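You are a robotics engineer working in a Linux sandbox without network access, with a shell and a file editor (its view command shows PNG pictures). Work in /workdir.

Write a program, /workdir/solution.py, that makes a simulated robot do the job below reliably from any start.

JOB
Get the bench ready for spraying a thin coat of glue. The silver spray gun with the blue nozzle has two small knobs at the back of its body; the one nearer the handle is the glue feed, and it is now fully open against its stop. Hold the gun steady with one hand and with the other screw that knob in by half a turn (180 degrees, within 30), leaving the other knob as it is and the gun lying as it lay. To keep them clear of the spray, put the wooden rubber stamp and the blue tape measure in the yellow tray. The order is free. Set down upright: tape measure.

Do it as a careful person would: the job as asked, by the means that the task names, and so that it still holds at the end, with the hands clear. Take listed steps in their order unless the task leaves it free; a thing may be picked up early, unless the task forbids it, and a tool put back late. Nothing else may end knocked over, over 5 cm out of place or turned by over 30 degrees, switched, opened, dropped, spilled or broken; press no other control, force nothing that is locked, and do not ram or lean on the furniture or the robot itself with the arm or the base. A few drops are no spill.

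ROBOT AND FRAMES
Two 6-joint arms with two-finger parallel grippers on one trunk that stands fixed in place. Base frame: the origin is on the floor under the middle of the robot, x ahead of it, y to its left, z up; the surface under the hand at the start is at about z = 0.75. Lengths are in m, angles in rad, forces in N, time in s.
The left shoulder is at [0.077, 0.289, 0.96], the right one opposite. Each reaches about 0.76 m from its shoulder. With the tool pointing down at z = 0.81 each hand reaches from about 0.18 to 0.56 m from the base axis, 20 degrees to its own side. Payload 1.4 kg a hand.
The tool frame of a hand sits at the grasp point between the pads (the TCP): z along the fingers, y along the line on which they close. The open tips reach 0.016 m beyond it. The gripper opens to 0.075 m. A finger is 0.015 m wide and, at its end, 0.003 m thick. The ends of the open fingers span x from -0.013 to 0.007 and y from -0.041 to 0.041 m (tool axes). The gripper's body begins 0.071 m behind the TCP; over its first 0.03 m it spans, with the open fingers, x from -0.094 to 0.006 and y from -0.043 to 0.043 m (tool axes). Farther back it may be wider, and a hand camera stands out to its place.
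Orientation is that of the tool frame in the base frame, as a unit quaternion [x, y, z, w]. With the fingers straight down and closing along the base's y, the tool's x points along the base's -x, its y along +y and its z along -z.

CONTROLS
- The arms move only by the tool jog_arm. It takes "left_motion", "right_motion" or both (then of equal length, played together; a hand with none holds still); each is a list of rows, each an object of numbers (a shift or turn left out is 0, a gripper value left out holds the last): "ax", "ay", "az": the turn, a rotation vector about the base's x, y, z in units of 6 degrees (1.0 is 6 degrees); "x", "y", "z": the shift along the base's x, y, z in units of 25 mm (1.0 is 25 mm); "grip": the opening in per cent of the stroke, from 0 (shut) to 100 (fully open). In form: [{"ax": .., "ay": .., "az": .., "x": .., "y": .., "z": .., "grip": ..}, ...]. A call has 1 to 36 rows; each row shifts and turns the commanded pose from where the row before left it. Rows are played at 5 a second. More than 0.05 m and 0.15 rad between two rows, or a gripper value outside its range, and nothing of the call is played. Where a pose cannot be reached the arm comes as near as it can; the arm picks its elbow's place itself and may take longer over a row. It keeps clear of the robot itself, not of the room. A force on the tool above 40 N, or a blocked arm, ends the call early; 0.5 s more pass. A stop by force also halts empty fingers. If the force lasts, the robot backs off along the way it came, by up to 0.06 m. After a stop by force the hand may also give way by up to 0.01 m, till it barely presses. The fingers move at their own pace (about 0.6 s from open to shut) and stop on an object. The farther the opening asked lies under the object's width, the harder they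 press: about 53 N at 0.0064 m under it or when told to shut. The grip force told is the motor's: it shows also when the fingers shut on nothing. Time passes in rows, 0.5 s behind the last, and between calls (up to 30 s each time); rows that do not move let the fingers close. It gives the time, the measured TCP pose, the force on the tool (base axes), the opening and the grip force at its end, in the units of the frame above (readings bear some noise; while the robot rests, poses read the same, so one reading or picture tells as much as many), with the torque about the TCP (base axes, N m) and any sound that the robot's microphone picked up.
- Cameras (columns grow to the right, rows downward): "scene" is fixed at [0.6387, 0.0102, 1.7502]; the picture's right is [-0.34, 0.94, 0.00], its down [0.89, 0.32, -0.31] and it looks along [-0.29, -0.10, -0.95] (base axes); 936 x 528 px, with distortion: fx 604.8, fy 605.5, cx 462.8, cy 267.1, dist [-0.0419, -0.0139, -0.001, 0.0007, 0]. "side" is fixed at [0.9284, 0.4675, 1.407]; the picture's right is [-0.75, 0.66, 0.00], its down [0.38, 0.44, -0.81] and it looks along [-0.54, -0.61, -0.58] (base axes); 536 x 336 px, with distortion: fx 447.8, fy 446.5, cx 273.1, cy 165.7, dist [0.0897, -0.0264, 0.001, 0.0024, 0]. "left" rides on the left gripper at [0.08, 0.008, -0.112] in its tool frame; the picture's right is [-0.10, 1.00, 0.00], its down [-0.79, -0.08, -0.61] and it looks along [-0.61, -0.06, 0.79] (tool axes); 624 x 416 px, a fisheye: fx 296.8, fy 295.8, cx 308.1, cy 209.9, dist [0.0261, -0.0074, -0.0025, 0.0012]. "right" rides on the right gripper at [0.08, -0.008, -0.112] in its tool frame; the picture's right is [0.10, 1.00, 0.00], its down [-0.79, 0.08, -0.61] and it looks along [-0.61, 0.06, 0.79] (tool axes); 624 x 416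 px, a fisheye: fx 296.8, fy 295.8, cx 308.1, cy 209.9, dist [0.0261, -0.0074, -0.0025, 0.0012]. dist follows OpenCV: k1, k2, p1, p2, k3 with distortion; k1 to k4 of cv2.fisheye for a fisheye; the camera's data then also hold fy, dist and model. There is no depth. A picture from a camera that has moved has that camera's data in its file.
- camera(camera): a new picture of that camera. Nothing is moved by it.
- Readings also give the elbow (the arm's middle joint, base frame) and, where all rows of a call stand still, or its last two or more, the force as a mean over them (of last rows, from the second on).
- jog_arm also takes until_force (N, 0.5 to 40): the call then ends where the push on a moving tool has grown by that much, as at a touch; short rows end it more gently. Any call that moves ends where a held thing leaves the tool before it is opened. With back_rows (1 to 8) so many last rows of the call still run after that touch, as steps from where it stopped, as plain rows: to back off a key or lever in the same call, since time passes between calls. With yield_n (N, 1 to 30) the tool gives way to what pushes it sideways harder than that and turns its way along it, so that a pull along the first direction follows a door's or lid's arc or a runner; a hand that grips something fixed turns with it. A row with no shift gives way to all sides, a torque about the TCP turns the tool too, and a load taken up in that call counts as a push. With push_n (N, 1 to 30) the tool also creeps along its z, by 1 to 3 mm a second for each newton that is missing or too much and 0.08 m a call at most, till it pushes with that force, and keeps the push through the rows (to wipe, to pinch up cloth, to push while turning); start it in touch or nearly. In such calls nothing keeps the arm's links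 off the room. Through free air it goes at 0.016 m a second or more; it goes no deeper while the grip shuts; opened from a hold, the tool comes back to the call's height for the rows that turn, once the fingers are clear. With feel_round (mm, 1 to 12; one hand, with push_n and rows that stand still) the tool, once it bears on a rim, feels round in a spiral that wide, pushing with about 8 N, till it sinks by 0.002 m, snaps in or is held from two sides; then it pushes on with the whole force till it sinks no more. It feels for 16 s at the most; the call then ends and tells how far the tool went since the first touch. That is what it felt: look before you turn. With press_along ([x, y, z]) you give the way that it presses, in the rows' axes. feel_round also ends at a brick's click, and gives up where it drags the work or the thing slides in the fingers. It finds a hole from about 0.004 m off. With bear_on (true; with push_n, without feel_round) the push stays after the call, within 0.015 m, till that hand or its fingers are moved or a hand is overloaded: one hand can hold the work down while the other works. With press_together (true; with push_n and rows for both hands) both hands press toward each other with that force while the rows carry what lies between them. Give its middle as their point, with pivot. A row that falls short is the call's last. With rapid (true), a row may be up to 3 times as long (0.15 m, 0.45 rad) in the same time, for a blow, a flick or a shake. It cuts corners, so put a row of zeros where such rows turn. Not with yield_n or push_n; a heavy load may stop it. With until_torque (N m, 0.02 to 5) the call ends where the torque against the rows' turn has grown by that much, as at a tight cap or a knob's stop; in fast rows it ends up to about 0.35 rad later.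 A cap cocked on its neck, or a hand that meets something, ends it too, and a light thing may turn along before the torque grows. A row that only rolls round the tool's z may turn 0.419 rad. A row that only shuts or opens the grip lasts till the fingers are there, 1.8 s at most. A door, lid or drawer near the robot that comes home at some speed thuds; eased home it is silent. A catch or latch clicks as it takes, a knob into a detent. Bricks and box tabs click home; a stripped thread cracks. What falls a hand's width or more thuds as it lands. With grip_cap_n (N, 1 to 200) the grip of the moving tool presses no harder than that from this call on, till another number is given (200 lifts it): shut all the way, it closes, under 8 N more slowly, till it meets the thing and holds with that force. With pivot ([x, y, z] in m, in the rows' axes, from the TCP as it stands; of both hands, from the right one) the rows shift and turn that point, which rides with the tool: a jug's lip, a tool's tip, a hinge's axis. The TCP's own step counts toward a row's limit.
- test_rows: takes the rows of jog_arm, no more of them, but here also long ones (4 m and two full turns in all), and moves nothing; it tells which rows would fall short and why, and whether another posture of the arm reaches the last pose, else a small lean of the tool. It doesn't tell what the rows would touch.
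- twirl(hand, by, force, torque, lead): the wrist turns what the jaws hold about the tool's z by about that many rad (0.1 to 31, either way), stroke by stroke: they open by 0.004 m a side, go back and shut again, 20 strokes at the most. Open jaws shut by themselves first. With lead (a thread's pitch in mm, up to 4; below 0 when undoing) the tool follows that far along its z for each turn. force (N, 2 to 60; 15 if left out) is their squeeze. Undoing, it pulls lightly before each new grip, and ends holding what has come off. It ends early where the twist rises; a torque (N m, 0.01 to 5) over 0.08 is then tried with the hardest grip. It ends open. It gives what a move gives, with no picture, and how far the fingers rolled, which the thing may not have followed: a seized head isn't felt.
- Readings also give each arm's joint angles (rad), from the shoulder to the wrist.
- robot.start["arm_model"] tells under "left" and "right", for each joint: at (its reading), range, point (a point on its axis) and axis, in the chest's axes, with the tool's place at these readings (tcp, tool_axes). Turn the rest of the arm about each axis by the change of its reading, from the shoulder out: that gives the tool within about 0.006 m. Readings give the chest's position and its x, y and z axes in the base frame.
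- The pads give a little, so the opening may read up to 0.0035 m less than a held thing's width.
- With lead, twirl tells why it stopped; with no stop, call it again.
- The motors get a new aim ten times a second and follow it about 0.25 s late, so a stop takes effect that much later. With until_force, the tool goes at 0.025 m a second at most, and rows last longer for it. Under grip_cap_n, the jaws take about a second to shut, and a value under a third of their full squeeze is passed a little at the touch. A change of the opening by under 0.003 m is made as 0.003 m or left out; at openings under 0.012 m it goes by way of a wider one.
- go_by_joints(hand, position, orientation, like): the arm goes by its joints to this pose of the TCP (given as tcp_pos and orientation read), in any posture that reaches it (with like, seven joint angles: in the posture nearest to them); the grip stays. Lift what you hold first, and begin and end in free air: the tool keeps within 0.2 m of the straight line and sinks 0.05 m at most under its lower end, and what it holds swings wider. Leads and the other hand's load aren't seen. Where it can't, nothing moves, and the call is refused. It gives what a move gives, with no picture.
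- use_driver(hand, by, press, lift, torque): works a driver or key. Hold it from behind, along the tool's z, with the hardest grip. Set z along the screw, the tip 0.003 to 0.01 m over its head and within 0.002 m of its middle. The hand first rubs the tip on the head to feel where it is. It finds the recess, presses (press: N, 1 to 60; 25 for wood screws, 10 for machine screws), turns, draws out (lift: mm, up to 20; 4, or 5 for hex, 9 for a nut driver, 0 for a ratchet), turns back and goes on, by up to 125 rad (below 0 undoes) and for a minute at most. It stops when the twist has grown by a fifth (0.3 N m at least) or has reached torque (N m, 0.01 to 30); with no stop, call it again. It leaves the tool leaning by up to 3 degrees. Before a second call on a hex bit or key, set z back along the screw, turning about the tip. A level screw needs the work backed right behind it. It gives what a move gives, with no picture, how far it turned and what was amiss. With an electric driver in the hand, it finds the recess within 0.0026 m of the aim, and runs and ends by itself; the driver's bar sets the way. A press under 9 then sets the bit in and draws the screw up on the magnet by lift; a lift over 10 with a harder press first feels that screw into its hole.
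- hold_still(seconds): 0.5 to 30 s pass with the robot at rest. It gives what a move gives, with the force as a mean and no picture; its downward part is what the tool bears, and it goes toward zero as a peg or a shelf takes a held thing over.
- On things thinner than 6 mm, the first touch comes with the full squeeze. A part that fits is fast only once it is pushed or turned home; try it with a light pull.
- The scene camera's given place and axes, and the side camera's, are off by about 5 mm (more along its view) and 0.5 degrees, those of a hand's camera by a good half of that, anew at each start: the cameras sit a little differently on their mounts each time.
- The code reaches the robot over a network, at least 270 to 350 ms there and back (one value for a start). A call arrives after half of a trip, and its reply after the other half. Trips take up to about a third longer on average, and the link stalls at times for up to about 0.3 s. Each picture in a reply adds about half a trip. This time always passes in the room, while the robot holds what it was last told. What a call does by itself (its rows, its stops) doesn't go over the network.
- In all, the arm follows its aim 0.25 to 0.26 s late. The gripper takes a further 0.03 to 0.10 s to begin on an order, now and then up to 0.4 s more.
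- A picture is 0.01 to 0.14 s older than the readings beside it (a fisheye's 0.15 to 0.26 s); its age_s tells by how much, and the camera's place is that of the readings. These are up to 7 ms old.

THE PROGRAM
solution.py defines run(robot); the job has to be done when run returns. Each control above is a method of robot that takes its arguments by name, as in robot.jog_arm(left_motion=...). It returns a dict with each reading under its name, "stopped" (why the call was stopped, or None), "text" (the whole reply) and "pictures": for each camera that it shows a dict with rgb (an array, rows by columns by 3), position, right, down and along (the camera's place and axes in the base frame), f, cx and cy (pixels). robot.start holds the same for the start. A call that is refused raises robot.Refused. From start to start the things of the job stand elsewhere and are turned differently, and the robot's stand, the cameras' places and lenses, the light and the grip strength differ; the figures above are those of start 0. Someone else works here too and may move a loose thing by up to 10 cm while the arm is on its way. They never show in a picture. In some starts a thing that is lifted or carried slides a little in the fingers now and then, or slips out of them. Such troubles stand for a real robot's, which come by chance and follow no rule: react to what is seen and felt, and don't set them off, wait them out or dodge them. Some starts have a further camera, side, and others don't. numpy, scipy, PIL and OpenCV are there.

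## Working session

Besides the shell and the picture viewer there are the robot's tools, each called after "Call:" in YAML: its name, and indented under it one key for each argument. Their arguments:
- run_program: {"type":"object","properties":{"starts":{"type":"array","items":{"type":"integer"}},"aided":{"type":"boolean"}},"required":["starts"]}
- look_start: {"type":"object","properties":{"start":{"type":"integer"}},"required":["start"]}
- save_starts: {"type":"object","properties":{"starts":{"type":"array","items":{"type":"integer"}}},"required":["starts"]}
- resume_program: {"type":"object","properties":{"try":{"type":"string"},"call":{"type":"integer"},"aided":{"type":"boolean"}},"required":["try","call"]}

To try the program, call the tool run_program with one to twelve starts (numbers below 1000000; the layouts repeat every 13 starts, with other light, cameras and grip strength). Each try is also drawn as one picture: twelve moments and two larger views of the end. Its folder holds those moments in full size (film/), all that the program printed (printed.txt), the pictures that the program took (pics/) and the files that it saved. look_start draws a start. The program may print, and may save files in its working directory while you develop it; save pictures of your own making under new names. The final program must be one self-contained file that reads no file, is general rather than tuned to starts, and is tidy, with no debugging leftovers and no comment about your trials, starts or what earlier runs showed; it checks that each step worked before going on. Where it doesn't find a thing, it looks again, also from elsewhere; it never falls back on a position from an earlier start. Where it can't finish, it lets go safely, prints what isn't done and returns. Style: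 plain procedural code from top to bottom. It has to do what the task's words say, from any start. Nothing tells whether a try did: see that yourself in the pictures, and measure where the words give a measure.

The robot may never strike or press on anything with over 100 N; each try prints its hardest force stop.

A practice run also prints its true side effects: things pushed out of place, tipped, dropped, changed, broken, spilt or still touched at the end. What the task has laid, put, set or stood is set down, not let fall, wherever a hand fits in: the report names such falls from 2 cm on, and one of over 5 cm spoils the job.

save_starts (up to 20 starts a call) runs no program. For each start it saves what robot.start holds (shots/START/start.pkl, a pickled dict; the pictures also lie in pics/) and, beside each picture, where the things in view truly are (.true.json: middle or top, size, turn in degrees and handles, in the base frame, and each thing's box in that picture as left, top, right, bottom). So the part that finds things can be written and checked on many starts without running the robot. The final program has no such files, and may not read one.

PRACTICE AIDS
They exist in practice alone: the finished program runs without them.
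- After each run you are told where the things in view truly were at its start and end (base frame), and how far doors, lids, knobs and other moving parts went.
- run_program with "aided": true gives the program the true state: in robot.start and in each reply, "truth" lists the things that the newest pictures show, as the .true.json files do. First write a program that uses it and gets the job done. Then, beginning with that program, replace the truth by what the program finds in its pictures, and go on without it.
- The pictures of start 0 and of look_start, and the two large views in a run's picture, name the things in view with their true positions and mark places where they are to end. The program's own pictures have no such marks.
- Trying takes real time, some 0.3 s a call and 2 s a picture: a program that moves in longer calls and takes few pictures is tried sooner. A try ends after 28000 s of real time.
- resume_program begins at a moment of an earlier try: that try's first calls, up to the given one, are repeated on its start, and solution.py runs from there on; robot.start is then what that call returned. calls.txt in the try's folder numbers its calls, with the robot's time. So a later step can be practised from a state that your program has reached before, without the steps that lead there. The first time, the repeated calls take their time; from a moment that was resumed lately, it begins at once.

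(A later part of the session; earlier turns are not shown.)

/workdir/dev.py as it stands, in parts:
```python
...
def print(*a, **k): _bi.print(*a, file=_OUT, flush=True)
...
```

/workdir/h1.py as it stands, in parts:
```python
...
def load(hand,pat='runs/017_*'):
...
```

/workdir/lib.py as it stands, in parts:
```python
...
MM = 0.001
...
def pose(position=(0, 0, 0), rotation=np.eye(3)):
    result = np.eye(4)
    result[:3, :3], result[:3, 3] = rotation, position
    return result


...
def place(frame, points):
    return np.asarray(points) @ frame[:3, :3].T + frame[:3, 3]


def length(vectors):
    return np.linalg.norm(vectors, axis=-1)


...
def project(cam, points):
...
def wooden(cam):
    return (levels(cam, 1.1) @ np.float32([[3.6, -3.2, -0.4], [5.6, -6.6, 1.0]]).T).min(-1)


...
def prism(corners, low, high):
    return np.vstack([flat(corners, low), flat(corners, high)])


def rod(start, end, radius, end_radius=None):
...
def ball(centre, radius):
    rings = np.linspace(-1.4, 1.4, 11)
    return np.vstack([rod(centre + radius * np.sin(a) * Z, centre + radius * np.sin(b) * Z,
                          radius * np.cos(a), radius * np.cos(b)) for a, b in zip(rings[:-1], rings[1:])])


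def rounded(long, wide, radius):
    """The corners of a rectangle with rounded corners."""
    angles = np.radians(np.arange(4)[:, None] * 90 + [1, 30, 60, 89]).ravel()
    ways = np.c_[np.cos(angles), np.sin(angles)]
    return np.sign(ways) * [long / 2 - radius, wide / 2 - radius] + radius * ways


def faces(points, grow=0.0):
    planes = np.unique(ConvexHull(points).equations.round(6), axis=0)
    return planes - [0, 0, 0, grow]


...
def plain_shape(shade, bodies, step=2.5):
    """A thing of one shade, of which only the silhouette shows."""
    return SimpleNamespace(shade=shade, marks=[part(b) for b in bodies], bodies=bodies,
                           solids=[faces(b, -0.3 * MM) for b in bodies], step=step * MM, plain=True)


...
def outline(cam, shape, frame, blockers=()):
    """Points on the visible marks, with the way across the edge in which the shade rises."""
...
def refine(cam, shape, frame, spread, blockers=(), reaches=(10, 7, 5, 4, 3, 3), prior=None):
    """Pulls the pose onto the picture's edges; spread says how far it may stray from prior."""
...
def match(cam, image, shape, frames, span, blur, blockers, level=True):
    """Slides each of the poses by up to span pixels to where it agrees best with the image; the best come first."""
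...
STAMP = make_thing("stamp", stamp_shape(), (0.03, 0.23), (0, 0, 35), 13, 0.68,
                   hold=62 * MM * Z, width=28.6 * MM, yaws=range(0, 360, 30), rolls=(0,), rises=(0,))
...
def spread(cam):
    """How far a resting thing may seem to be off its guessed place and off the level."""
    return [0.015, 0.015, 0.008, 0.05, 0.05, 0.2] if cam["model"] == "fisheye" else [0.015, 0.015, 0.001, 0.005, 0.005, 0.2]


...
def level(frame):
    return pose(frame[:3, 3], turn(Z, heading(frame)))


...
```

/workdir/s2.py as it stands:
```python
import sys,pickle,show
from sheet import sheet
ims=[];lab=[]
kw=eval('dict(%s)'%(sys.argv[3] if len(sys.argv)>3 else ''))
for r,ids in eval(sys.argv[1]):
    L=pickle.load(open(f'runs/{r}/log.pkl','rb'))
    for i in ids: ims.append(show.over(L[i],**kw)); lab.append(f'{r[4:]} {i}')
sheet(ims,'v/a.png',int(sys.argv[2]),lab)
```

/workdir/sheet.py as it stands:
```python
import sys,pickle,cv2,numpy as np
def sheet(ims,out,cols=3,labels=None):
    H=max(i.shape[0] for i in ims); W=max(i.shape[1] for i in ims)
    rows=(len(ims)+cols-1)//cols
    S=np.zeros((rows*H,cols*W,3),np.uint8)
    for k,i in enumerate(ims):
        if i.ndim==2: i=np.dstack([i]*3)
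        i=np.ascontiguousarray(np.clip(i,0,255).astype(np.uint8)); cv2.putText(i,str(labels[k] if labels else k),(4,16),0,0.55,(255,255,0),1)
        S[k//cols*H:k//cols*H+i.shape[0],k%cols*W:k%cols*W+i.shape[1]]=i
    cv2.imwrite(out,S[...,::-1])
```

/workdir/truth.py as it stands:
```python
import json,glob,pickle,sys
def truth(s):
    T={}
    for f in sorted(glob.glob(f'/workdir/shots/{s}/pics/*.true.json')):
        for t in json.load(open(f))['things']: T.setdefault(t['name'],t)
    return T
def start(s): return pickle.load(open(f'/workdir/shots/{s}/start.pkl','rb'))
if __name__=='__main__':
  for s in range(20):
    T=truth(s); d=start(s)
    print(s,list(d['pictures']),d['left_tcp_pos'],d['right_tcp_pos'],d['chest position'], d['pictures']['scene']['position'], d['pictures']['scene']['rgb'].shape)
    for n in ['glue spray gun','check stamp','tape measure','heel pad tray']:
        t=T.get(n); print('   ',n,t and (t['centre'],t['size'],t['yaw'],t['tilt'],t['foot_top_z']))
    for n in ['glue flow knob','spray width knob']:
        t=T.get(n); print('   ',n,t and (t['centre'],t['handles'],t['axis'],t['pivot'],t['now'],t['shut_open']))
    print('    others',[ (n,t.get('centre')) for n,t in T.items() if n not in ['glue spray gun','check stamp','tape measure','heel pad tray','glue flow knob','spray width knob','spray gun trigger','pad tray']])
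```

Call:
run_program:
  starts: [425,426,427,428,429,430,431,432,433,434,435,436]

```text
start 425: the program ran to its end; ended at 341 s after 142 calls; force stops 0; side effects: none; picture: runs/027_start425/film.png
truly, at the start (base frame, m): glue spray gun middle [0.618, -0.128, 0.771], turned 21.0 degrees; glue flow knob middle [0.527, -0.111, 0.765], turned to 360.0 degrees (shut 0.0, open 360.0); check stamp middle [0.38, -0.139, 0.789], turned 156.0 degrees; pad tray top [0.327, 0.0, 0.754], turned -172.0 degrees; tape measure middle [0.461, 0.196, 0.783], turned -114.0 degrees; heel pad tray middle [0.327, 0.0, 0.77], turned -172.0 degrees; spray width knob middle [0.527, -0.088, 0.765], turned to 180.0 degrees (shut 0.0, open 180.0); spray gun trigger middle [0.624, -0.126, 0.771], turned to -0.0 degrees (shut 0.0, open 16.0)
truly, at the end (base frame, m): glue spray gun middle [0.619, -0.13, 0.771], turned 22.0 degrees; glue flow knob middle [0.528, -0.114, 0.765], turned to 183.2 degrees (shut 0.0, open 360.0); check stamp middle [0.29, -0.016, 0.793], turned 144.0 degrees; pad tray top [0.327, 0.0, 0.754], turned -172.0 degrees; tape measure middle [0.359, 0.005, 0.787], turned 129.0 degrees; blue air hose middle [0.591, -0.649, 0.797]
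truly, parts that move: glue flow knob turns from 0 (shut) to 360 (open) degrees: 360 at the start, 183.2 to 360 on the way, 183.2 at the end; spray width knob turns from 0 (shut) to 180 (open) degrees: 180 at the start, 180 to 180 on the way, 180 at the end; spray gun trigger turns from 0 (shut) to 16 (open) degrees: -0 at the start, -0 to -0 on the way, -0 at the end

start 426: the program ran to its end; ended at 450 s after 173 calls; force stops 0; side effects: none; picture: runs/027_start426/film.png
truly, at the start (base frame, m): glue spray gun middle [0.618, -0.128, 0.771], turned 21.0 degrees; glue flow knob middle [0.527, -0.111, 0.765], turned to 360.0 degrees (shut 0.0, open 360.0); check stamp middle [0.442, -0.127, 0.789], turned -76.0 degrees; pad tray top [0.336, 0.145, 0.754], turned -99.0 degrees; tape measure middle [0.442, -0.016, 0.783], turned -174.0 degrees; heel pad tray middle [0.336, 0.145, 0.77], turned -99.0 degrees; blue air hose middle [0.591, -0.649, 0.797]; blue crate lid middle [0.658, -0.495, 0.757], turned -90.0 degrees; spray width knob middle [0.527, -0.088, 0.765], turned to 180.0 degrees (shut 0.0, open 180.0); woven sack of foam blanks middle [0.708, -0.491, 0.824], turned -89.0 degrees
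truly, at the end (base frame, m): glue spray gun middle [0.618, -0.129, 0.771], turned 22.0 degrees; glue flow knob middle [0.527, -0.114, 0.765], turned to 182.3 degrees (shut 0.0, open 360.0); check stamp middle [0.347, 0.192, 0.793], turned -23.0 degrees; pad tray top [0.336, 0.145, 0.754], turned -99.0 degrees; tape measure middle [0.33, 0.104, 0.787], turned -99.0 degrees; heel pad tray middle [0.336, 0.145, 0.77], turned -99.0 degrees; blue air hose middle [0.591, -0.649, 0.797]
truly, parts that move: glue flow knob turns from 0 (shut) to 360 (open) degrees: 360 at the start, 182.3 to 360 on the way, 182.3 at the end; spray width knob turns from 0 (shut) to 180 (open) degrees: 180 at the start, 180 to 180 on the way, 180 at the end; spray gun trigger turns from 0 (shut) to 16 (open) degrees: -0 at the start, -0 to -0 on the way, -0 at the end

start 427: the program ran to its end; ended at 338 s after 147 calls; force stops 0; side effects: none; picture: runs/027_start427/film.png
truly, at the start (base frame, m): glue spray gun middle [0.618, -0.128, 0.771], turned 21.0 degrees; glue flow knob middle [0.527, -0.111, 0.765], turned to 360.0 degrees (shut 0.0, open 360.0); check stamp middle [0.263, -0.006, 0.789], turned -21.0 degrees; pad tray top [0.294, 0.151, 0.754], turned 79.0 degrees; tape measure middle [0.431, 0.155, 0.783], turned -47.0 degrees; heel pad tray middle [0.294, 0.151, 0.77], turned 79.0 degrees; blue air hose middle [0.591, -0.649, 0.797]; blue crate lid middle [0.658, -0.495, 0.757], turned -90.0 degrees; woven sack of foam blanks middle [0.708, -0.491, 0.824], turned -89.0 degrees; spray width knob middle [0.527, -0.088, 0.765], turned to 180.0 degrees (shut 0.0, open 180.0); yellow glue hose middle [0.769, -0.456, 0.901]
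truly, at the end (base frame, m): glue spray gun middle [0.619, -0.13, 0.771], turned 22.0 degrees; glue flow knob middle [0.528, -0.114, 0.765], turned to 184.1 degrees (shut 0.0, open 360.0); check stamp middle [0.282, 0.112, 0.793], turned 22.0 degrees; pad tray top [0.294, 0.151, 0.754], turned 79.0 degrees; tape measure middle [0.305, 0.187, 0.787], turned -11.0 degrees; heel pad tray middle [0.294, 0.151, 0.77], turned 79.0 degrees; blue air hose middle [0.591, -0.649, 0.797]
truly, parts that move: glue flow knob turns from 0 (shut) to 360 (open) degrees: 360 at the start, 184.1 to 360 on the way, 184.1 at the end; spray width knob turns from 0 (shut) to 180 (open) degrees: 180 at the start, 180 to 180 on the way, 180 at the end; spray gun trigger turns from 0 (shut) to 16 (open) degrees: -0 at the start, -0 to -0 on the way, -0 at the end

start 428: the program ran to its end; ended at 361 s after 148 calls; force stops 0; side effects: none; picture: runs/027_start428/film.png
truly, at the start (base frame, m): glue spray gun middle [0.618, -0.128, 0.771], turned 21.0 degrees; glue flow knob middle [0.527, -0.111, 0.765], turned to 360.0 degrees (shut 0.0, open 360.0); check stamp middle [0.423, -0.204, 0.789], turned 151.0 degrees; pad tray top [0.299, 0.151, 0.754], turned -41.0 degrees; tape measure middle [0.397, -0.03, 0.783], turned 32.0 degrees; heel pad tray middle [0.299, 0.151, 0.77], turned -41.0 degrees; spray width knob middle [0.527, -0.088, 0.765], turned to 180.0 degrees (shut 0.0, open 180.0); spray gun trigger middle [0.624, -0.126, 0.771], turned to -0.0 degrees (shut 0.0, open 16.0); crumpled film scrap middle [0.718, -0.259, 0.755]; medium foam insole middle [0.696, 0.176, 0.755], turned -179.0 degrees; medium foam insole middle [0.7, 0.179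, 0.758], turned -180.0 degrees
truly, at the end (base frame, m): glue spray gun middle [0.619, -0.13, 0.771], turned 21.0 degrees; glue flow knob middle [0.528, -0.113, 0.765], turned to 183.5 degrees (shut 0.0, open 360.0); check stamp middle [0.254, 0.16, 0.793], turned 135.0 degrees; pad tray top [0.299, 0.151, 0.754], turned -41.0 degrees; tape measure middle [0.323, 0.131, 0.787], turned 63.0 degrees; heel pad tray middle [0.299, 0.151, 0.77], turned -41.0 degrees; blue air hose middle [0.591, -0.649, 0.797]; blue crate lid middle [0.658, -0.495, 0.757], turned -90.0 degrees
truly, parts that move: glue flow knob turns from 0 (shut) to 360 (open) degrees: 360 at the start, 183.5 to 360 on the way, 183.5 at the end; spray width knob turns from 0 (shut) to 180 (open) degrees: 180 at the start, 180 to 180 on the way, 180 at the end; spray gun trigger turns from 0 (shut) to 16 (open) degrees: -0 at the start, -0 to -0 on the way, -0 at the end

start 429: the program ran to its end; ended at 368 s after 156 calls; force stops 0; side effects: none; picture: runs/027_start429/film.png
truly, at the start (base frame, m): glue spray gun middle [0.618, -0.128, 0.771], turned 21.0 degrees; glue flow knob middle [0.527, -0.111, 0.765], turned to 360.0 degrees (shut 0.0, open 360.0); check stamp middle [0.349, -0.141, 0.789], turned -112.0 degrees; pad tray top [0.372, 0.037, 0.754], turned 174.0 degrees; tape measure middle [0.448, 0.185, 0.783], turned 161.0 degrees; heel pad tray middle [0.372, 0.037, 0.77], turned 174.0 degrees; spray width knob middle [0.527, -0.088, 0.765], turned to 180.0 degrees (shut 0.0, open 180.0); spray gun trigger middle [0.624, -0.126, 0.771], turned to -0.0 degrees (shut 0.0, open 16.0); medium foam insole middle [0.696, 0.176, 0.755], turned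 -179.0 degrees; medium foam insole middle [0.7, 0.179, 0.758], turned -180.0 degrees
truly, at the end (base frame, m): glue spray gun middle [0.619, -0.131, 0.771], turned 22.0 degrees; glue flow knob middle [0.528, -0.116, 0.765], turned to 181.5 degrees (shut 0.0, open 360.0); check stamp middle [0.315, 0.044, 0.793], turned -93.0 degrees; pad tray top [0.372, 0.037, 0.754], turned 174.0 degrees; tape measure middle [0.362, 0.042, 0.787], turned 84.0 degrees; blue air hose middle [0.591, -0.648, 0.797]; blue crate lid middle [0.658, -0.495, 0.757], turned -90.0 degrees
truly, parts that move: glue flow knob turns from 0 (shut) to 360 (open) degrees: 360 at the start, 181.5 to 360 on the way, 181.5 at the end; spray width knob turns from 0 (shut) to 180 (open) degrees: 180 at the start, 180 to 180 on the way, 180 at the end; spray gun trigger turns from 0 (shut) to 16 (open) degrees: -0 at the start, -0 to -0 on the way, -0 at the end

start 430: the program ran to its end; ended at 360 s after 153 calls; force stops 0; side effects: none; picture: runs/027_start430/film.png
truly, at the start (base frame, m): glue spray gun middle [0.618, -0.128, 0.771], turned 21.0 degrees; glue flow knob middle [0.527, -0.111, 0.765], turned to 360.0 degrees (shut 0.0, open 360.0); check stamp middle [0.304, -0.244, 0.789], turned -137.0 degrees; pad tray top [0.33, -0.047, 0.754], turned -101.0 degrees; tape measure middle [0.405, 0.149, 0.783], turned -94.0 degrees; heel pad tray middle [0.33, -0.047, 0.77], turned -101.0 degrees; spray width knob middle [0.527, -0.088, 0.765], turned to 180.0 degrees (shut 0.0, open 180.0); spray gun trigger middle [0.624, -0.126, 0.771], turned to -0.0 degrees (shut 0.0, open 16.0); medium foam insole middle [0.696, 0.176, 0.755], turned -179.0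 degrees; medium foam insole middle [0.7, 0.179, 0.758], turned -180.0 degrees
truly, at the end (base frame, m): glue spray gun middle [0.618, -0.129, 0.771], turned 21.0 degrees; glue flow knob middle [0.528, -0.113, 0.765], turned to 180.1 degrees (shut 0.0, open 360.0); check stamp middle [0.32, -0.103, 0.793], turned -25.0 degrees; pad tray top [0.33, -0.047, 0.754], turned -101.0 degrees; tape measure middle [0.335, -0.006, 0.787], turned -100.0 degrees; blue air hose middle [0.591, -0.649, 0.797]; blue crate lid middle [0.658, -0.495, 0.757], turned -90.0 degrees
truly, parts that move: glue flow knob turns from 0 (shut) to 360 (open) degrees: 360 at the start, 180.1 to 360 on the way, 180.1 at the end; spray width knob turns from 0 (shut) to 180 (open) degrees: 180 at the start, 180 to 180 on the way, 180 at the end; spray gun trigger turns from 0 (shut) to 16 (open) degrees: -0 at the start, -0 to -0 on the way, -0 at the end

start 431: the program ran to its end; ended at 367 s after 150 calls; force stops 0; side effects: none; picture: runs/027_start431/film.png
truly, at the start (base frame, m): glue spray gun middle [0.618, -0.128, 0.771], turned 21.0 degrees; glue flow knob middle [0.527, -0.111, 0.765], turned to 360.0 degrees (shut 0.0, open 360.0); check stamp middle [0.39, -0.107, 0.789], turned -27.0 degrees; pad tray top [0.289, 0.061, 0.754], turned 114.0 degrees; tape measure middle [0.448, 0.083, 0.783], turned -122.0 degrees; heel pad tray middle [0.289, 0.061, 0.77], turned 114.0 degrees; spray width knob middle [0.527, -0.088, 0.765], turned to 180.0 degrees (shut 0.0, open 180.0); spray gun trigger middle [0.624, -0.126, 0.771], turned to -0.0 degrees (shut 0.0, open 16.0); crumpled film scrap middle [0.718, -0.259, 0.755]
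truly, at the end (base frame, m): glue spray gun middle [0.619, -0.129, 0.771], turned 21.0 degrees; glue flow knob middle [0.528, -0.112, 0.765], turned to 183.9 degrees (shut 0.0, open 360.0); check stamp middle [0.248, 0.097, 0.793], turned 21.0 degrees; pad tray top [0.289, 0.061, 0.754], turned 114.0 degrees; tape measure middle [0.306, 0.022, 0.787], turned 117.0 degrees; blue air hose middle [0.591, -0.649, 0.797]
truly, parts that move: glue flow knob turns from 0 (shut) to 360 (open) degrees: 360 at the start, 183.9 to 360 on the way, 183.9 at the end; spray width knob turns from 0 (shut) to 180 (open) degrees: 180 at the start, 180 to 180 on the way, 180 at the end; spray gun trigger turns from 0 (shut) to 16 (open) degrees: -0 at the start, -0 to -0 on the way, -0 at the end

start 432: the program ran to its end; ended at 375 s after 155 calls; force stops 0; side effects: none; picture: runs/027_start432/film.png
truly, at the start (base frame, m): glue spray gun middle [0.618, -0.128, 0.771], turned 21.0 degrees; glue flow knob middle [0.527, -0.111, 0.765], turned to 360.0 degrees (shut 0.0, open 360.0); check stamp middle [0.27, -0.102, 0.789], turned -1.0 degrees; pad tray top [0.314, 0.139, 0.754], turned -95.0 degrees; tape measure middle [0.457, 0.086, 0.783], turned -99.0 degrees; heel pad tray middle [0.314, 0.139, 0.77], turned -95.0 degrees; blue air hose middle [0.591, -0.649, 0.797]; spray width knob middle [0.527, -0.088, 0.765], turned to 180.0 degrees (shut 0.0, open 180.0); blue crate lid middle [0.658, -0.495, 0.757], turned -90.0 degrees; woven sack of foam blanks middle [0.708, -0.491, 0.824], turned -89.0 degrees; medium foam insole middle [0.696, 0.176, 0.755], turned -179.0 degrees; medium foam insole middle [0.7, 0.179, 0.758], turned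 -180.0 degrees; spray gun trigger middle [0.624, -0.126, 0.771], turned to -0.0 degrees (shut 0.0, open 16.0); yellow glue hose middle [0.769, -0.456, 0.901]
truly, at the end (base frame, m): glue spray gun middle [0.618, -0.13, 0.771], turned 22.0 degrees; glue flow knob middle [0.527, -0.114, 0.765], turned to 184.8 degrees (shut 0.0, open 360.0); check stamp middle [0.305, 0.083, 0.793], turned -7.0 degrees; pad tray top [0.314, 0.139, 0.754], turned -95.0 degrees; tape measure middle [0.313, 0.179, 0.787], turned -5.0 degrees; heel pad tray middle [0.314, 0.139, 0.77], turned -95.0 degrees; blue air hose middle [0.591, -0.649, 0.797]
truly, parts that move: glue flow knob turns from 0 (shut) to 360 (open) degrees: 360 at the start, 184.8 to 360 on the way, 184.8 at the end; spray width knob turns from 0 (shut) to 180 (open) degrees: 180 at the start, 180 to 180 on the way, 180 at the end; spray gun trigger turns from 0 (shut) to 16 (open) degrees: -0 at the start, -0 to -0 on the way, -0 at the end

start 433: the program ran to its end; ended at 332 s after 140 calls; force stops 0; side effects: none; picture: runs/027_start433/film.png
truly, at the start (base frame, m): glue spray gun middle [0.668, -0.078, 0.771], turned 21.0 degrees; glue flow knob middle [0.577, -0.061, 0.765], turned to 360.0 degrees (shut 0.0, open 360.0); check stamp middle [0.39, -0.214, 0.789], turned 159.0 degrees; pad tray top [0.339, 0.103, 0.754], turned -24.0 degrees; tape measure middle [0.508, 0.202, 0.783], turned -60.0 degrees; heel pad tray middle [0.339, 0.103, 0.77], turned -24.0 degrees; spray width knob middle [0.577, -0.039, 0.765], turned to 180.0 degrees (shut 0.0, open 180.0); spray gun trigger middle [0.674, -0.076, 0.771], turned to -0.0 degrees (shut 0.0, open 16.0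)
truly, at the end (base frame, m): glue spray gun middle [0.67, -0.08, 0.771], turned 22.0 degrees; glue flow knob middle [0.579, -0.064, 0.765], turned to 182.3 degrees (shut 0.0, open 360.0); check stamp middle [0.297, 0.126, 0.793], turned -115.0 degrees; pad tray top [0.339, 0.103, 0.754], turned -24.0 degrees; tape measure middle [0.378, 0.087, 0.787], turned -24.0 degrees; blue air hose middle [0.641, -0.598, 0.797]; heel pad tray middle [0.339, 0.103, 0.77], turned -24.0 degrees
truly, parts that move: glue flow knob turns from 0 (shut) to 360 (open) degrees: 360 at the start, 182.3 to 360 on the way, 182.3 at the end; spray width knob turns from 0 (shut) to 180 (open) degrees: 180 at the start, 180 to 180 on the way, 180 at the end; spray gun trigger turns from 0 (shut) to 16 (open) degrees: -0 at the start, -0 to -0 on the way, -0 at the end

start 434: the program ran to its end; ended at 364 s after 146 calls; force stops 0; side effects: none; picture: runs/027_start434/film.png
truly, at the start (base frame, m): glue spray gun middle [0.618, -0.078, 0.771], turned 21.0 degrees; glue flow knob middle [0.527, -0.061, 0.765], turned to 360.0 degrees (shut 0.0, open 360.0); check stamp middle [0.397, -0.08, 0.789], turned 10.0 degrees; pad tray top [0.266, 0.05, 0.754], turned 85.0 degrees; tape measure middle [0.449, 0.045, 0.783], turned -128.0 degrees; heel pad tray middle [0.266, 0.05, 0.77], turned 85.0 degrees; spray width knob middle [0.527, -0.038, 0.765], turned to 180.0 degrees (shut 0.0, open 180.0); spray gun trigger middle [0.624, -0.076, 0.771], turned to -0.0 degrees (shut 0.0, open 16.0); crumpled film scrap middle [0.718, -0.209, 0.755]
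truly, at the end (base frame, m): glue spray gun middle [0.617, -0.08, 0.771], turned 22.0 degrees; glue flow knob middle [0.527, -0.065, 0.765], turned to 180.5 degrees (shut 0.0, open 360.0); check stamp middle [0.261, -0.007, 0.793], turned -6.0 degrees; pad tray top [0.266, 0.05, 0.754], turned 85.0 degrees; tape measure middle [0.268, 0.089, 0.787], turned -5.0 degrees; blue air hose middle [0.591, -0.599, 0.797]; blue crate lid middle [0.658, -0.445, 0.757], turned -90.0 degrees
truly, parts that move: glue flow knob turns from 0 (shut) to 360 (open) degrees: 360 at the start, 180.5 to 360 on the way, 180.5 at the end; spray width knob turns from 0 (shut) to 180 (open) degrees: 180 at the start, 180 to 180 on the way, 180 at the end; spray gun trigger turns from 0 (shut) to 16 (open) degrees: -0 at the start, -0 to -0 on the way, -0 at the end

start 435: the program ran to its end; ended at 484 s after 187 calls; force stops 0; side effects: none; picture: runs/027_start435/film.png
truly, at the start (base frame, m): glue spray gun middle [0.618, -0.128, 0.771], turned 21.0 degrees; glue flow knob middle [0.527, -0.111, 0.765], turned to 360.0 degrees (shut 0.0, open 360.0); check stamp middle [0.27, -0.099, 0.789], turned -93.0 degrees; pad tray top [0.295, 0.134, 0.754], turned -24.0 degrees; tape measure middle [0.441, -0.027, 0.783], turned 116.0 degrees; heel pad tray middle [0.295, 0.134, 0.77], turned -24.0 degrees; spray width knob middle [0.527, -0.088, 0.765], turned to 180.0 degrees (shut 0.0, open 180.0); spray gun trigger middle [0.624, -0.126, 0.771], turned to -0.0 degrees (shut 0.0, open 16.0); crumpled film scrap middle [0.718, -0.259, 0.755]
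truly, at the end (base frame, m): glue spray gun middle [0.618, -0.129, 0.771], turned 21.0 degrees; glue flow knob middle [0.528, -0.112, 0.765], turned to 182.9 degrees (shut 0.0, open 360.0); check stamp middle [0.242, 0.159, 0.793], turned -98.0 degrees; pad tray top [0.295, 0.134, 0.754], turned -24.0 degrees; tape measure middle [0.328, 0.12, 0.787], turned 156.0 degrees; heel pad tray middle [0.295, 0.134, 0.77], turned -24.0 degrees; blue air hose middle [0.591, -0.649, 0.797]
truly, parts that move: glue flow knob turns from 0 (shut) to 360 (open) degrees: 360 at the start, 182.9 to 360 on the way, 182.9 at the end; spray width knob turns from 0 (shut) to 180 (open) degrees: 180 at the start, 180 to 180 on the way, 180 at the end; spray gun trigger turns from 0 (shut) to 16 (open) degrees: -0 at the start, -0 to -0 on the way, -0 at the end

start 436: the program ran to its end; ended at 346 s after 149 calls; force stops 0; side effects: none; picture: runs/027_start436/film.png
truly, at the start (base frame, m): glue spray gun middle [0.618, -0.128, 0.771], turned 21.0 degrees; glue flow knob middle [0.527, -0.111, 0.765], turned to 360.0 degrees (shut 0.0, open 360.0); check stamp middle [0.307, -0.232, 0.789], turned -124.0 degrees; pad tray top [0.314, -0.051, 0.754], turned -145.0 degrees; tape measure middle [0.469, 0.133, 0.783], turned 50.0 degrees; heel pad tray middle [0.314, -0.051, 0.77], turned -145.0 degrees; spray width knob middle [0.527, -0.088, 0.765], turned to 180.0 degrees (shut 0.0, open 180.0); spray gun trigger middle [0.624, -0.126, 0.771], turned to -0.0 degrees (shut 0.0, open 16.0); crumpled film scrap middle [0.718, -0.259, 0.755]
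truly, at the end (base frame, m): glue spray gun middle [0.618, -0.129, 0.771], turned 21.0 degrees; glue flow knob middle [0.527, -0.112, 0.765], turned to 184.4 degrees (shut 0.0, open 360.0); check stamp middle [0.341, -0.029, 0.793], turned -100.0 degrees; pad tray top [0.314, -0.051, 0.754], turned -145.0 degrees; tape measure middle [0.281, -0.078, 0.787], turned -55.0 degrees; blue air hose middle [0.59, -0.649, 0.797]
truly, parts that move: glue flow knob turns from 0 (shut) to 360 (open) degrees: 360 at the start, 184.4 to 360 on the way, 184.4 at the end; spray width knob turns from 0 (shut) to 180 (open) degrees: 180 at the start, 180 to 180 on the way, 180 at the end; spray gun trigger turns from 0 (shut) to 16 (open) degrees: -0 at the start, -0 to -0 on the way, -0 at the end
```

```bash
cd /workdir; for s in $(seq 425 436); do echo "== $s: $(grep -c STROKE runs/027_start$s/out.txt) strokes; slid $(grep slid runs/027_start$s/out.txt | awk '{printf $2" "}') ; setdown $(grep 'set down' runs/027_start$s/out.txt | sed 's/.*\[//;s/\]//' | awk '{printf $3" "}')"; grep "^Look\|^LIE\|LOST\|Not done\|^   t\|Stopping\|does not show" runs/027_start$s/out.txt | cut -c1-260; done
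```

```text
== 425: 5 strokes; slid 0 0 0 0  ; setdown 2.3 5.0 
== 426: 5 strokes; slid 1 5 5 2  ; setdown 8.0 2.9 
   t38 r 6 ask [ -0.0 -99.0 -99.0  99.0  -0.0   0.0] short [  1.1  -4.3   3.4   2.0   2.6   2.7] mm [ -0.9  -0.5   0.9] F [  0.2   0.8  -1.4] stopped in row 8 (right hand): the held thing left the tool; the commanded pose is now the measured one 
Looking again: the tape measure is not in the fingers.
LIE tape measure t81
== 427: 5 strokes; slid 1 0 1 0  ; setdown -0.9 -2.3 
== 428: 5 strokes; slid 2 2 1 3  ; setdown 3.5 5.4 
== 429: 5 strokes; slid 3 7 5 5  ; setdown 9.6 2.1 
== 430: 5 strokes; slid 1 1 6 7  ; setdown 2.6 5.5 
== 431: 5 strokes; slid 1 0 0 2  ; setdown 4.9 6.1 
== 432: 5 strokes; slid 0 9 0 0  ; setdown 11.6 -4.5 
== 433: 5 strokes; slid 3 1 1 0  ; setdown 4.7 3.3 
== 434: 5 strokes; slid 2 0 0 2  ; setdown 3.7 -1.6 
== 435: 5 strokes; slid 0 3 9 6  ; setdown 6.1 1.9 
  pic 13 stamp LOST 0.54
  pic 14 stamp LOST 0.52
Looking again: the left hand's camera does not see the stamp where it was.
  pic 18 stamp LOST 0.53
  pic 19 stamp LOST 0.54
Looking again: the left hand's camera does not see the stamp where it was.
== 436: 5 strokes; slid 1 0 12 11  ; setdown 3.8 4.4 
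```

```bash
cd /workdir; grep -v "pic.* [lr] sup\|STROKE" runs/027_start435/out.txt | cut -c1-170 | head -50; python3 s2.py "[('027_start435',(12,13,14,18,19))]" 3 "z=0.75,gain=1.4,fits=False"
```

```text
SURVEY t9 pics 3 {'spray': '558 -106 21', 'tray': '308 133 156', 'tape ': '459 -27 117', 'stamp': '287 -97 89'}
PLAN t9 tape measure left lean 24 spot [-40.0   0.0] 0
  pic 3 tape measure sup 0.89 sh 1.00 off [-15.5  -7.8   6.8] [ -1.4  -0.3  -4.4] z 7
  pic 4 tape measure sup 0.78 sh 1.00 off [ -2.1   0.5   0.6] [  1.0   1.2  -0.6] z 7
  pic 5 tape measure sup 0.76 sh 1.00 off [ -1.5   0.1   2.5] [  1.3   1.5  -0.7] z 10
  grip left 31.8 mm 54 N 
     slid 0
     slid 3
  pic 8 tray sup 1.00 sh 0.36 off [ -9.7  -0.7   1.8] [ -0.1  -0.6  -3.2] z 2
  pic 9 tray sup 1.00 sh 0.49 off [ -0.4  -0.6   2.0] [ -0.0   0.0   0.3] z 4
  set down: ended [ -4.4   1.6   6.1]
SURVEY t73 pics 11 {'spray': '558 -106 21', 'tray': '308 133 156', 'tape ': '346 120 156', 'stamp': '287 -98 91'}
PLAN t73 stamp left lean 24 spot [ 50.0   0.0] -75
  pic 11 stamp sup 0.68 sh 1.00 off [-14.2  -4.5   6.0] [  1.7  -2.6  -5.2] z 6
  pic 12 stamp sup 0.62 sh 1.00 off [  1.1  -5.3   2.0] [ -3.6  -5.7  -2.0] z 8
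  pic 13 stamp LOST 0.54
  pic 14 stamp LOST 0.52
Looking again: the left hand's camera does not see the stamp where it was.
SURVEY t108 pics 16 {'spray': '558 -105 21', 'tray': '308 133 156', 'tape ': '346 120 156', 'stamp': '286 -98 88'}
PLAN t108 stamp left lean 24 spot [ 50.0   0.0] -75
  pic 16 stamp sup 0.65 sh 1.00 off [-12.6  -6.1   3.6] [  1.5  -1.7  -2.6] z 4
  pic 17 stamp sup 0.65 sh 1.00 off [  0.7  -2.8   4.9] [ -3.5  -5.9  -2.0] z 8
  pic 18 stamp LOST 0.53
  pic 19 stamp LOST 0.54
Looking again: the left hand's camera does not see the stamp where it was.
  search 21 left stamp ['0.24 501 337 86']
  search 22 left stamp ['0.87 263 -105 84']
  search 23 left stamp ['0.36 498 260 86']
  search 24 left stamp ['0.36 785 211 168']
  search 25 right stamp ['0.80 267 -105 85']
  search 26 right stamp ['0.88 268 -103 87']
  search 27 right stamp ['0.19 334 40 154']
  search 28 right stamp ['0.17 631 -89 175']
SURVEY t196 pics 30 {'spray': '558 -105 21', 'tray': '308 133 156', 'tape ': '346 120 156', 'stamp': '278 -92 87'}
PLAN t196 stamp left lean 12 spot [ 50.0   0.0] -75
  pic 30 stamp sup 0.71 sh 1.00 off [ -5.8 -15.1  -0.2] [  1.0   0.7   1.3] z -0
  pic 31 stamp sup 0.68 sh 1.00 off [  0.6   2.5   6.8] [  0.8  -3.1  -2.9] z 7
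  pic 32 stamp sup 0.58 sh 0.97 off [  2.2  -3.1   2.3] [ -4.1  -5.9  -2.0] z 9
  grip left 28.9 mm 54 N 
     slid 9
     slid 6
  pic 35 tray sup 0.97 sh 0.70 off [-12.6  -4.9   0.2] [  0.8  -1.0  -3.0] z 0
  pic 36 tray sup 0.76 sh 0.78 off [ -2.1  -0.8   3.2] [ -1.4   0.2  -0.1] z 4
  set down: ended [ -1.1   1.0   1.9]
SURVEY t253 pics 38 {'spray': '558 -105 21', 'tray': '308 133 156', 'tape ': '346 120 156', 'stamp': '258 160 83'}
  grip left 8.5 mm 35 N 
  grip right 16.6 mm 17 N 
  grip right 16.6 mm 16 N 
  grip right 16.6 mm 16 N 
  grip right 16.6 mm 16 N 
```

View /workdir/v/a.png

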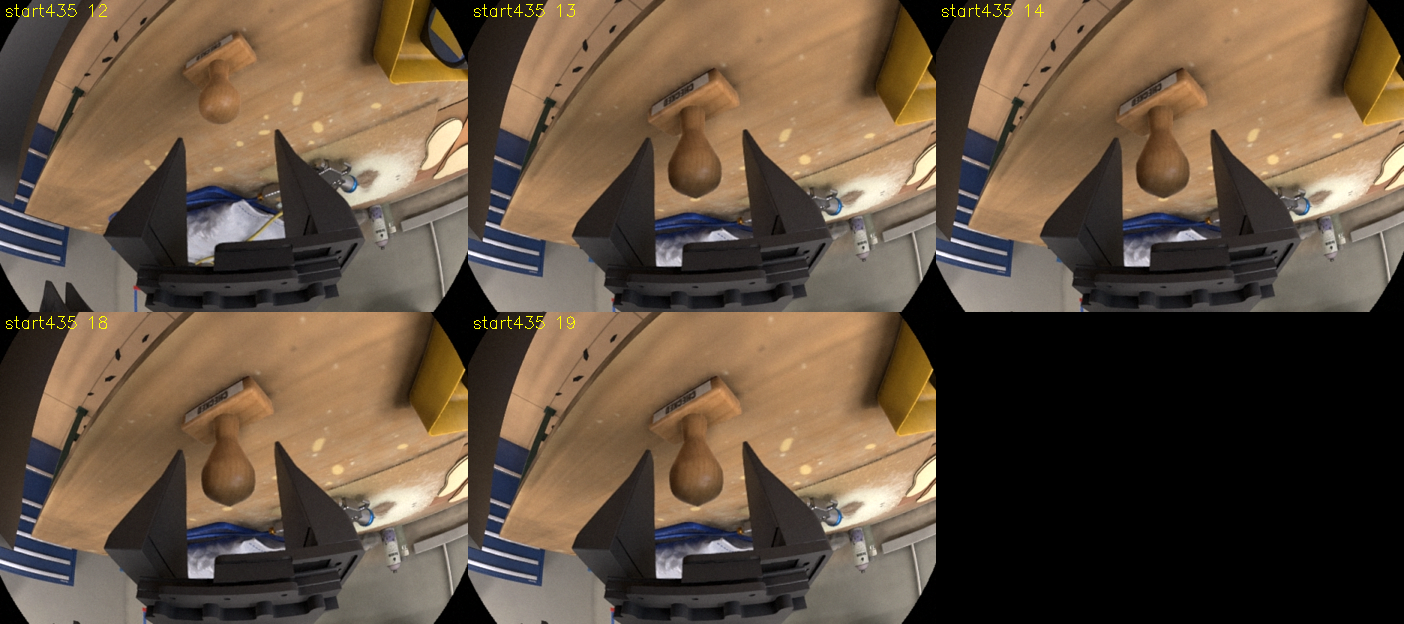

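```bash
cd /workdir; for r in runs/02[1-7]*; do grep -h "pic .* stamp" $r/out.txt | awk '{printf "%s ", ($4=="LOST"? "L"$5 : $5)} END{print ""}'; done | awk 'NF>=3{print $3}' | sort -n | tr '\n' ' '; echo; for r in runs/02[1-7]*; do grep -h "pic .* tape measure" $r/out.txt | head -3| awk '{printf "%s ", ($5=="LOST"? "L"$6 : $6)} END{print ""}'; done | awk 'NF>=3{print $3}' | sort -n | tr '\n' ' '; cat show.py; cat > m1.py <<'E'
from lib import *
import pickle,glob,re
D=[]
for r in sorted(glob.glob('runs/02[1237]*')):
    L=pickle.load(open(r+'/log.pkl','rb'))
    for l in open(r+'/out.txt'):
        m=re.match(r'  pic (\d+) stamp (sup|LOST)',l)
        if m:
            e=L[int(m.group(1))]
            f=e['chosen'][0] if e.get('chosen') else max(e['fits'],key=lambda x:x['support'])
            D.append(dict(run=r,n=int(m.group(1)),cam=e['cam'],frame=f['frame'],start=e['fits'][0]['start'],blockers=f['blockers'],support=f['support']))
pickle.dump(D,open('stamp_views.pkl','wb')); print(len(D))
E
python3 m1.py
```

```text
L0.54 0.57 0.57 0.58 0.59 0.61 0.61 0.61 0.61 0.62 0.62 0.62 0.62 0.63 0.63 0.64 0.64 0.64 0.64 0.64 0.64 0.65 0.66 0.66 0.66 0.66 0.67 0.68 0.68 0.68 0.68 0.68 0.69 0.69 0.70 0.70 0.70 0.71 0.71 0.71 0.71 0.71 0.71 0.71 0.71 0.72 0.73 0.73 0.73 0.73 0.75 0.75 0.76 0.76 0.76 0.77 0.77 
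0.60 0.64 0.65 0.68 0.68 0.71 0.74 0.74 0.75 0.75 0.76 0.76 0.77 0.78 0.78 0.78 0.79 0.80 0.80 0.81 0.81 0.81 0.82 0.82 0.83 0.83 0.83 0.83 0.83 0.84 0.84 0.85 0.85 0.85 0.85 0.86 0.86 0.86 0.89 0.89 0.90 0.90 0.90 0.90 0.90 0.91 0.91 0.91 0.92 0.93 0.94 0.94 0.96 0.96 0.96 0.96 0.98 import sys,pickle,cv2,numpy as np; from sheet import sheet
def over(e,z=1.5,gain=1.5,fits=True,crop=None):
    im=e['cam']['rgb']; o=np.zeros(2)
    if crop: im=im[crop[1]:crop[3],crop[0]:crop[2]]; o=np.array(crop[:2])
    im=np.ascontiguousarray(np.clip(cv2.resize(im,None,fx=z,fy=z,interpolation=cv2.INTER_CUBIC)*gain,0,255).astype(np.uint8))
    if fits:
        for f in e.get('chosen') or e['fits']:
            for u in f['pixels']-o: cv2.circle(im,tuple(np.round((u+0.5)*z-0.5).astype(int).tolist()),1,(0,255,0) if f['support']>0.45 else (255,0,0),-1)
    return im
if __name__=='__main__':
    L=pickle.load(open(f'runs/{sys.argv[1]}/log.pkl','rb')); ids=eval(sys.argv[2]); kw=eval('dict(%s)'%(sys.argv[4] if len(sys.argv)>4 else ''))
    sheet([over(L[i],**kw) for i in ids],'v/a.png',int(sys.argv[3]),ids)
122
```

```bash
cd /workdir; cat > m2.py <<'E'
from lib import *
import pickle,sys
from sheet import sheet
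D=pickle.load(open('stamp_views.pkl','rb'))
def dist(d): return length(place(d['frame'],[0,0,.06])-d['cam']['position'])
C=sorted([d for d in D if dist(d)<0.16],key=lambda d:d['support'])
ims=[];lab=[]
for d in C[:12:2]+C[20:40:10]:
    cam=dict(d['cam']); fit=refine(cam,STAMP.shape,d['frame'],spread(cam),d['blockers'],(6,4,3,3)); m=outline(cam,STAMP.shape,fit.frame,d['blockers'])
    c=project(cam,place(d['frame'],[0,0,.042])).astype(int); o=np.maximum(c-[85,105],0); z=2
    rgb=np.clip(cam['rgb']*1.4,0,255).astype(np.uint8); w=np.clip((wooden(cam)-np.median(wooden(cam)[50:150]))*400+80,0,255).astype(np.uint8)
    for im in (rgb,np.dstack([w]*3)):
        im=np.ascontiguousarray(cv2.resize(im[o[1]:o[1]+210,o[0]:o[0]+170],None,fx=z,fy=z,interpolation=cv2.INTER_CUBIC))
        for u in m.pixels-o: cv2.circle(im,tuple(np.round((u+0.5)*z-0.5).astype(int).tolist()),1,(0,255,0),-1)
        ims.append(im); lab.append('%s %.2f'%(d['run'][-3:],fit.support))
sheet(ims[:12],'v/a.png',4,lab)
E
python3 m2.py
```

```text
(no output)
```

View /workdir/v/a.png

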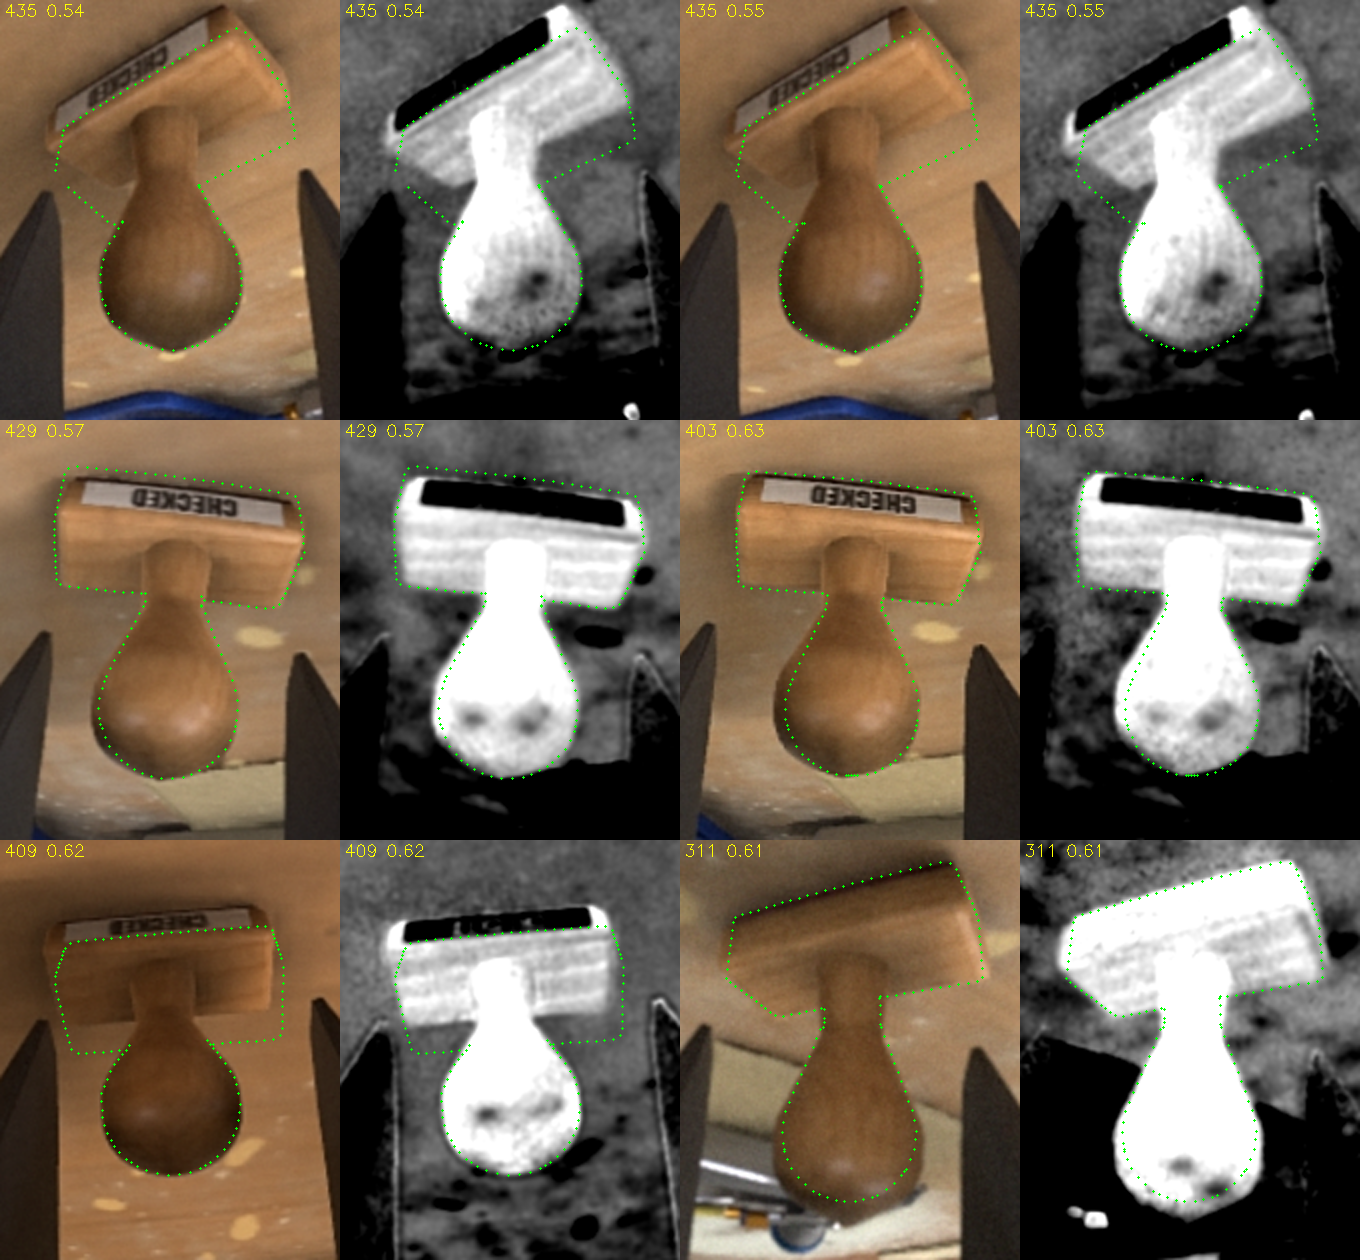

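```bash
cd /workdir; cat > m3.py <<'E'
from lib import *
import pickle,sys,time
D=pickle.load(open('stamp_views.pkl','rb'))
for d in D: d['cam']=dict(d['cam'])
def mk(p):
    r,zc,nr,nz,L,W,zt,zb,cr=p
    handle = np.vstack([ball(zc * Z, r), rod((0, 0, nz-1), (0, 0, nz), nr)])
    s=plain_shape(wooden, [prism(rounded(L, W, cr), zb, zt), handle, rod((0, 0, zt), (0, 0, nz), nr)])
    s.solids.append(faces(prism(rounded(54,W+3,1),0,8)))
    return s
def ev(p,DD,upd=False):
    s=mk(p); out=[]
    for d in DD:
        f=refine(d['cam'],s,d['frame'],spread(d['cam']),d['blockers'],(10,6,4,3,3) if upd else (5,3,3),prior=level(d['start']))
        out.append(f.support)
        if upd: d['frame']=f.frame
    return np.array(out)
p=np.array([15.5,62.5,7,36,62,28,21,3,3.])
for d in D:
    s=mk(p); fs=[refine(d['cam'],s,pose(k*Z*MM)@level(d['frame'])@pose([0,j*MM,0]),spread(d['cam']),d['blockers'],(16,10,6,4,3,3)) for k,j in ((0,0),(0,-4),(0,4),(-4,0))]
    d['frame']=max(fs,key=lambda f:f.support).frame
o=ev(p,D,True); print(p,o.mean(),np.sort(o)[:8].round(2),flush=True)
DD=D[::2]
for it,st in enumerate((1,.6,.4)):
    best=ev(p,DD).mean()
    for i in range(len(p)):
        for sg in (1,-1):
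            ok=False
            while True:
                q=p.copy(); q[i]+=sg*st*(0.6 if i in(0,2) else 1); v=ev(q,DD).mean()
                if v>best+1e-3: best,p,ok=v,q,True
                else: break
            if ok: break
    o=ev(p,D,True); print(p.round(1),o.mean(),np.sort(o)[:8].round(2),flush=True)
E
time python3 m3.py; python3 - <<'E'
import truth
print(truth.truth(0)['check stamp'], truth.truth(0)['tape measure'])
E
```

```text
[15.5 62.5  7.  36.  62.  28.  21.   3.   3. ] 0.7408537332652504 [0.51 0.52 0.52 0.54 0.55 0.56 0.57 0.57]
[16.1 62.5  7.  36.  62.  28.  18.   5.   2. ] 0.8163881435347872 [0.61 0.62 0.64 0.67 0.67 0.68 0.68 0.68]
[16.1 62.5  7.  36.  62.  28.6 18.   5.   2. ] 0.8262228985467625 [0.59 0.61 0.66 0.66 0.69 0.71 0.71 0.71]
[16.1 62.5  6.8 36.  62.  28.6 18.   5.   2. ] 0.8258206794923472 [0.61 0.64 0.66 0.68 0.68 0.69 0.7  0.71]
{'name': 'check stamp', 'centre': [0.349, -0.141, 0.789], 'size': [0.062, 0.032, 0.078], 'yaw': -112.0, 'tilt': 0, 'foot_top_z': [0.75, 0.828], 'handles': [[0.349, -0.141, 0.811]], 'box': [93, 132, 151, 186]} {'name': 'tape measure', 'centre': [0.448, 0.185, 0.783], 'size': [0.072, 0.032, 0.067], 'yaw': 161.0, 'tilt': 1, 'foot_top_z': [0.75, 0.817], 'box': [367, 161, 416, 229]}
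real	0m41.539s
user	0m40.418s
sys	0m0.517s
```

```bash
cd /workdir; sed 's/stamp (sup|LOST)/tape measure (sup)/; s/stamp_views/tape_views/' m1.py > m4.py; python3 m4.py; cat > m5.py <<'E'
from lib import *
import pickle,sys,time
D=pickle.load(open('tape_views.pkl','rb'))
for d in D: d['cam']=dict(d['cam'])
def mk(p):
    L,H,R,r,w1,w2,k,dw,dr=p
    side = np.vstack([rounded(L, H, min(R,H/2)), rounded(L, 2*r+1, r) - [0, H/2-r-.5]])
    case = np.vstack([prism(side + [0, H/2], -w1, w1), prism((1-k/100) * side + [0, H/2], -w2, w2)])[:, [0, 2, 1]]
    return plain_shape(inky,[case, rod((0, -dw, H/2), (0, dw, H/2), dr)])
def ev(p,DD,upd=False):
    s=mk(p); out=[]
    for d in DD:
        f=refine(d['cam'],s,d['frame'],spread(d['cam']),d['blockers'],(10,6,4,3,3) if upd else (5,3,3),prior=level(d['start']))
        out.append(f.support)
        if upd: d['frame']=f.frame
    return np.array(out)
p=np.array([70,64,32,3,14,16,6,19.5,26.])
o=ev(p,D,True); print(p,o.mean(),np.sort(o)[:8].round(2),flush=True)
DD=D[::2]
for it,st in enumerate((1.5,1,.6)):
    best=ev(p,DD).mean()
    for i in range(len(p)):
        for sg in (1,-1):
            ok=False
            while True:
                q=p.copy(); q[i]+=sg*st*(0.6 if i in(4,5,7) else 1); v=ev(q,DD).mean()
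                if v>best+1e-3: best,p,ok=v,q,True
                else: break
            if ok: break
    o=ev(p,D,True); print(p.round(1),o.mean(),np.sort(o)[:8].round(2),flush=True)
E
time python3 m5.py
```

```text
129
[70.  64.  32.   3.  14.  16.   6.  19.5 26. ] 0.8513813299356262 [0.65 0.65 0.67 0.68 0.71 0.73 0.74 0.74]
[73.  64.  32.   1.5 14.  16.   7.5 19.5 26. ] 0.863075033875888 [0.65 0.7  0.7  0.74 0.75 0.76 0.76 0.77]
[73.  64.  32.   0.5 14.  16.   7.5 19.5 26. ] 0.8631108610693732 [0.67 0.71 0.71 0.75 0.76 0.76 0.76 0.77]
[73.  64.  32.   0.5 14.  16.   7.5 19.5 26. ] 0.86213448697401 [0.66 0.7  0.71 0.75 0.75 0.76 0.76 0.77]
real	0m30.472s
user	0m30.040s
sys	0m0.174s
```

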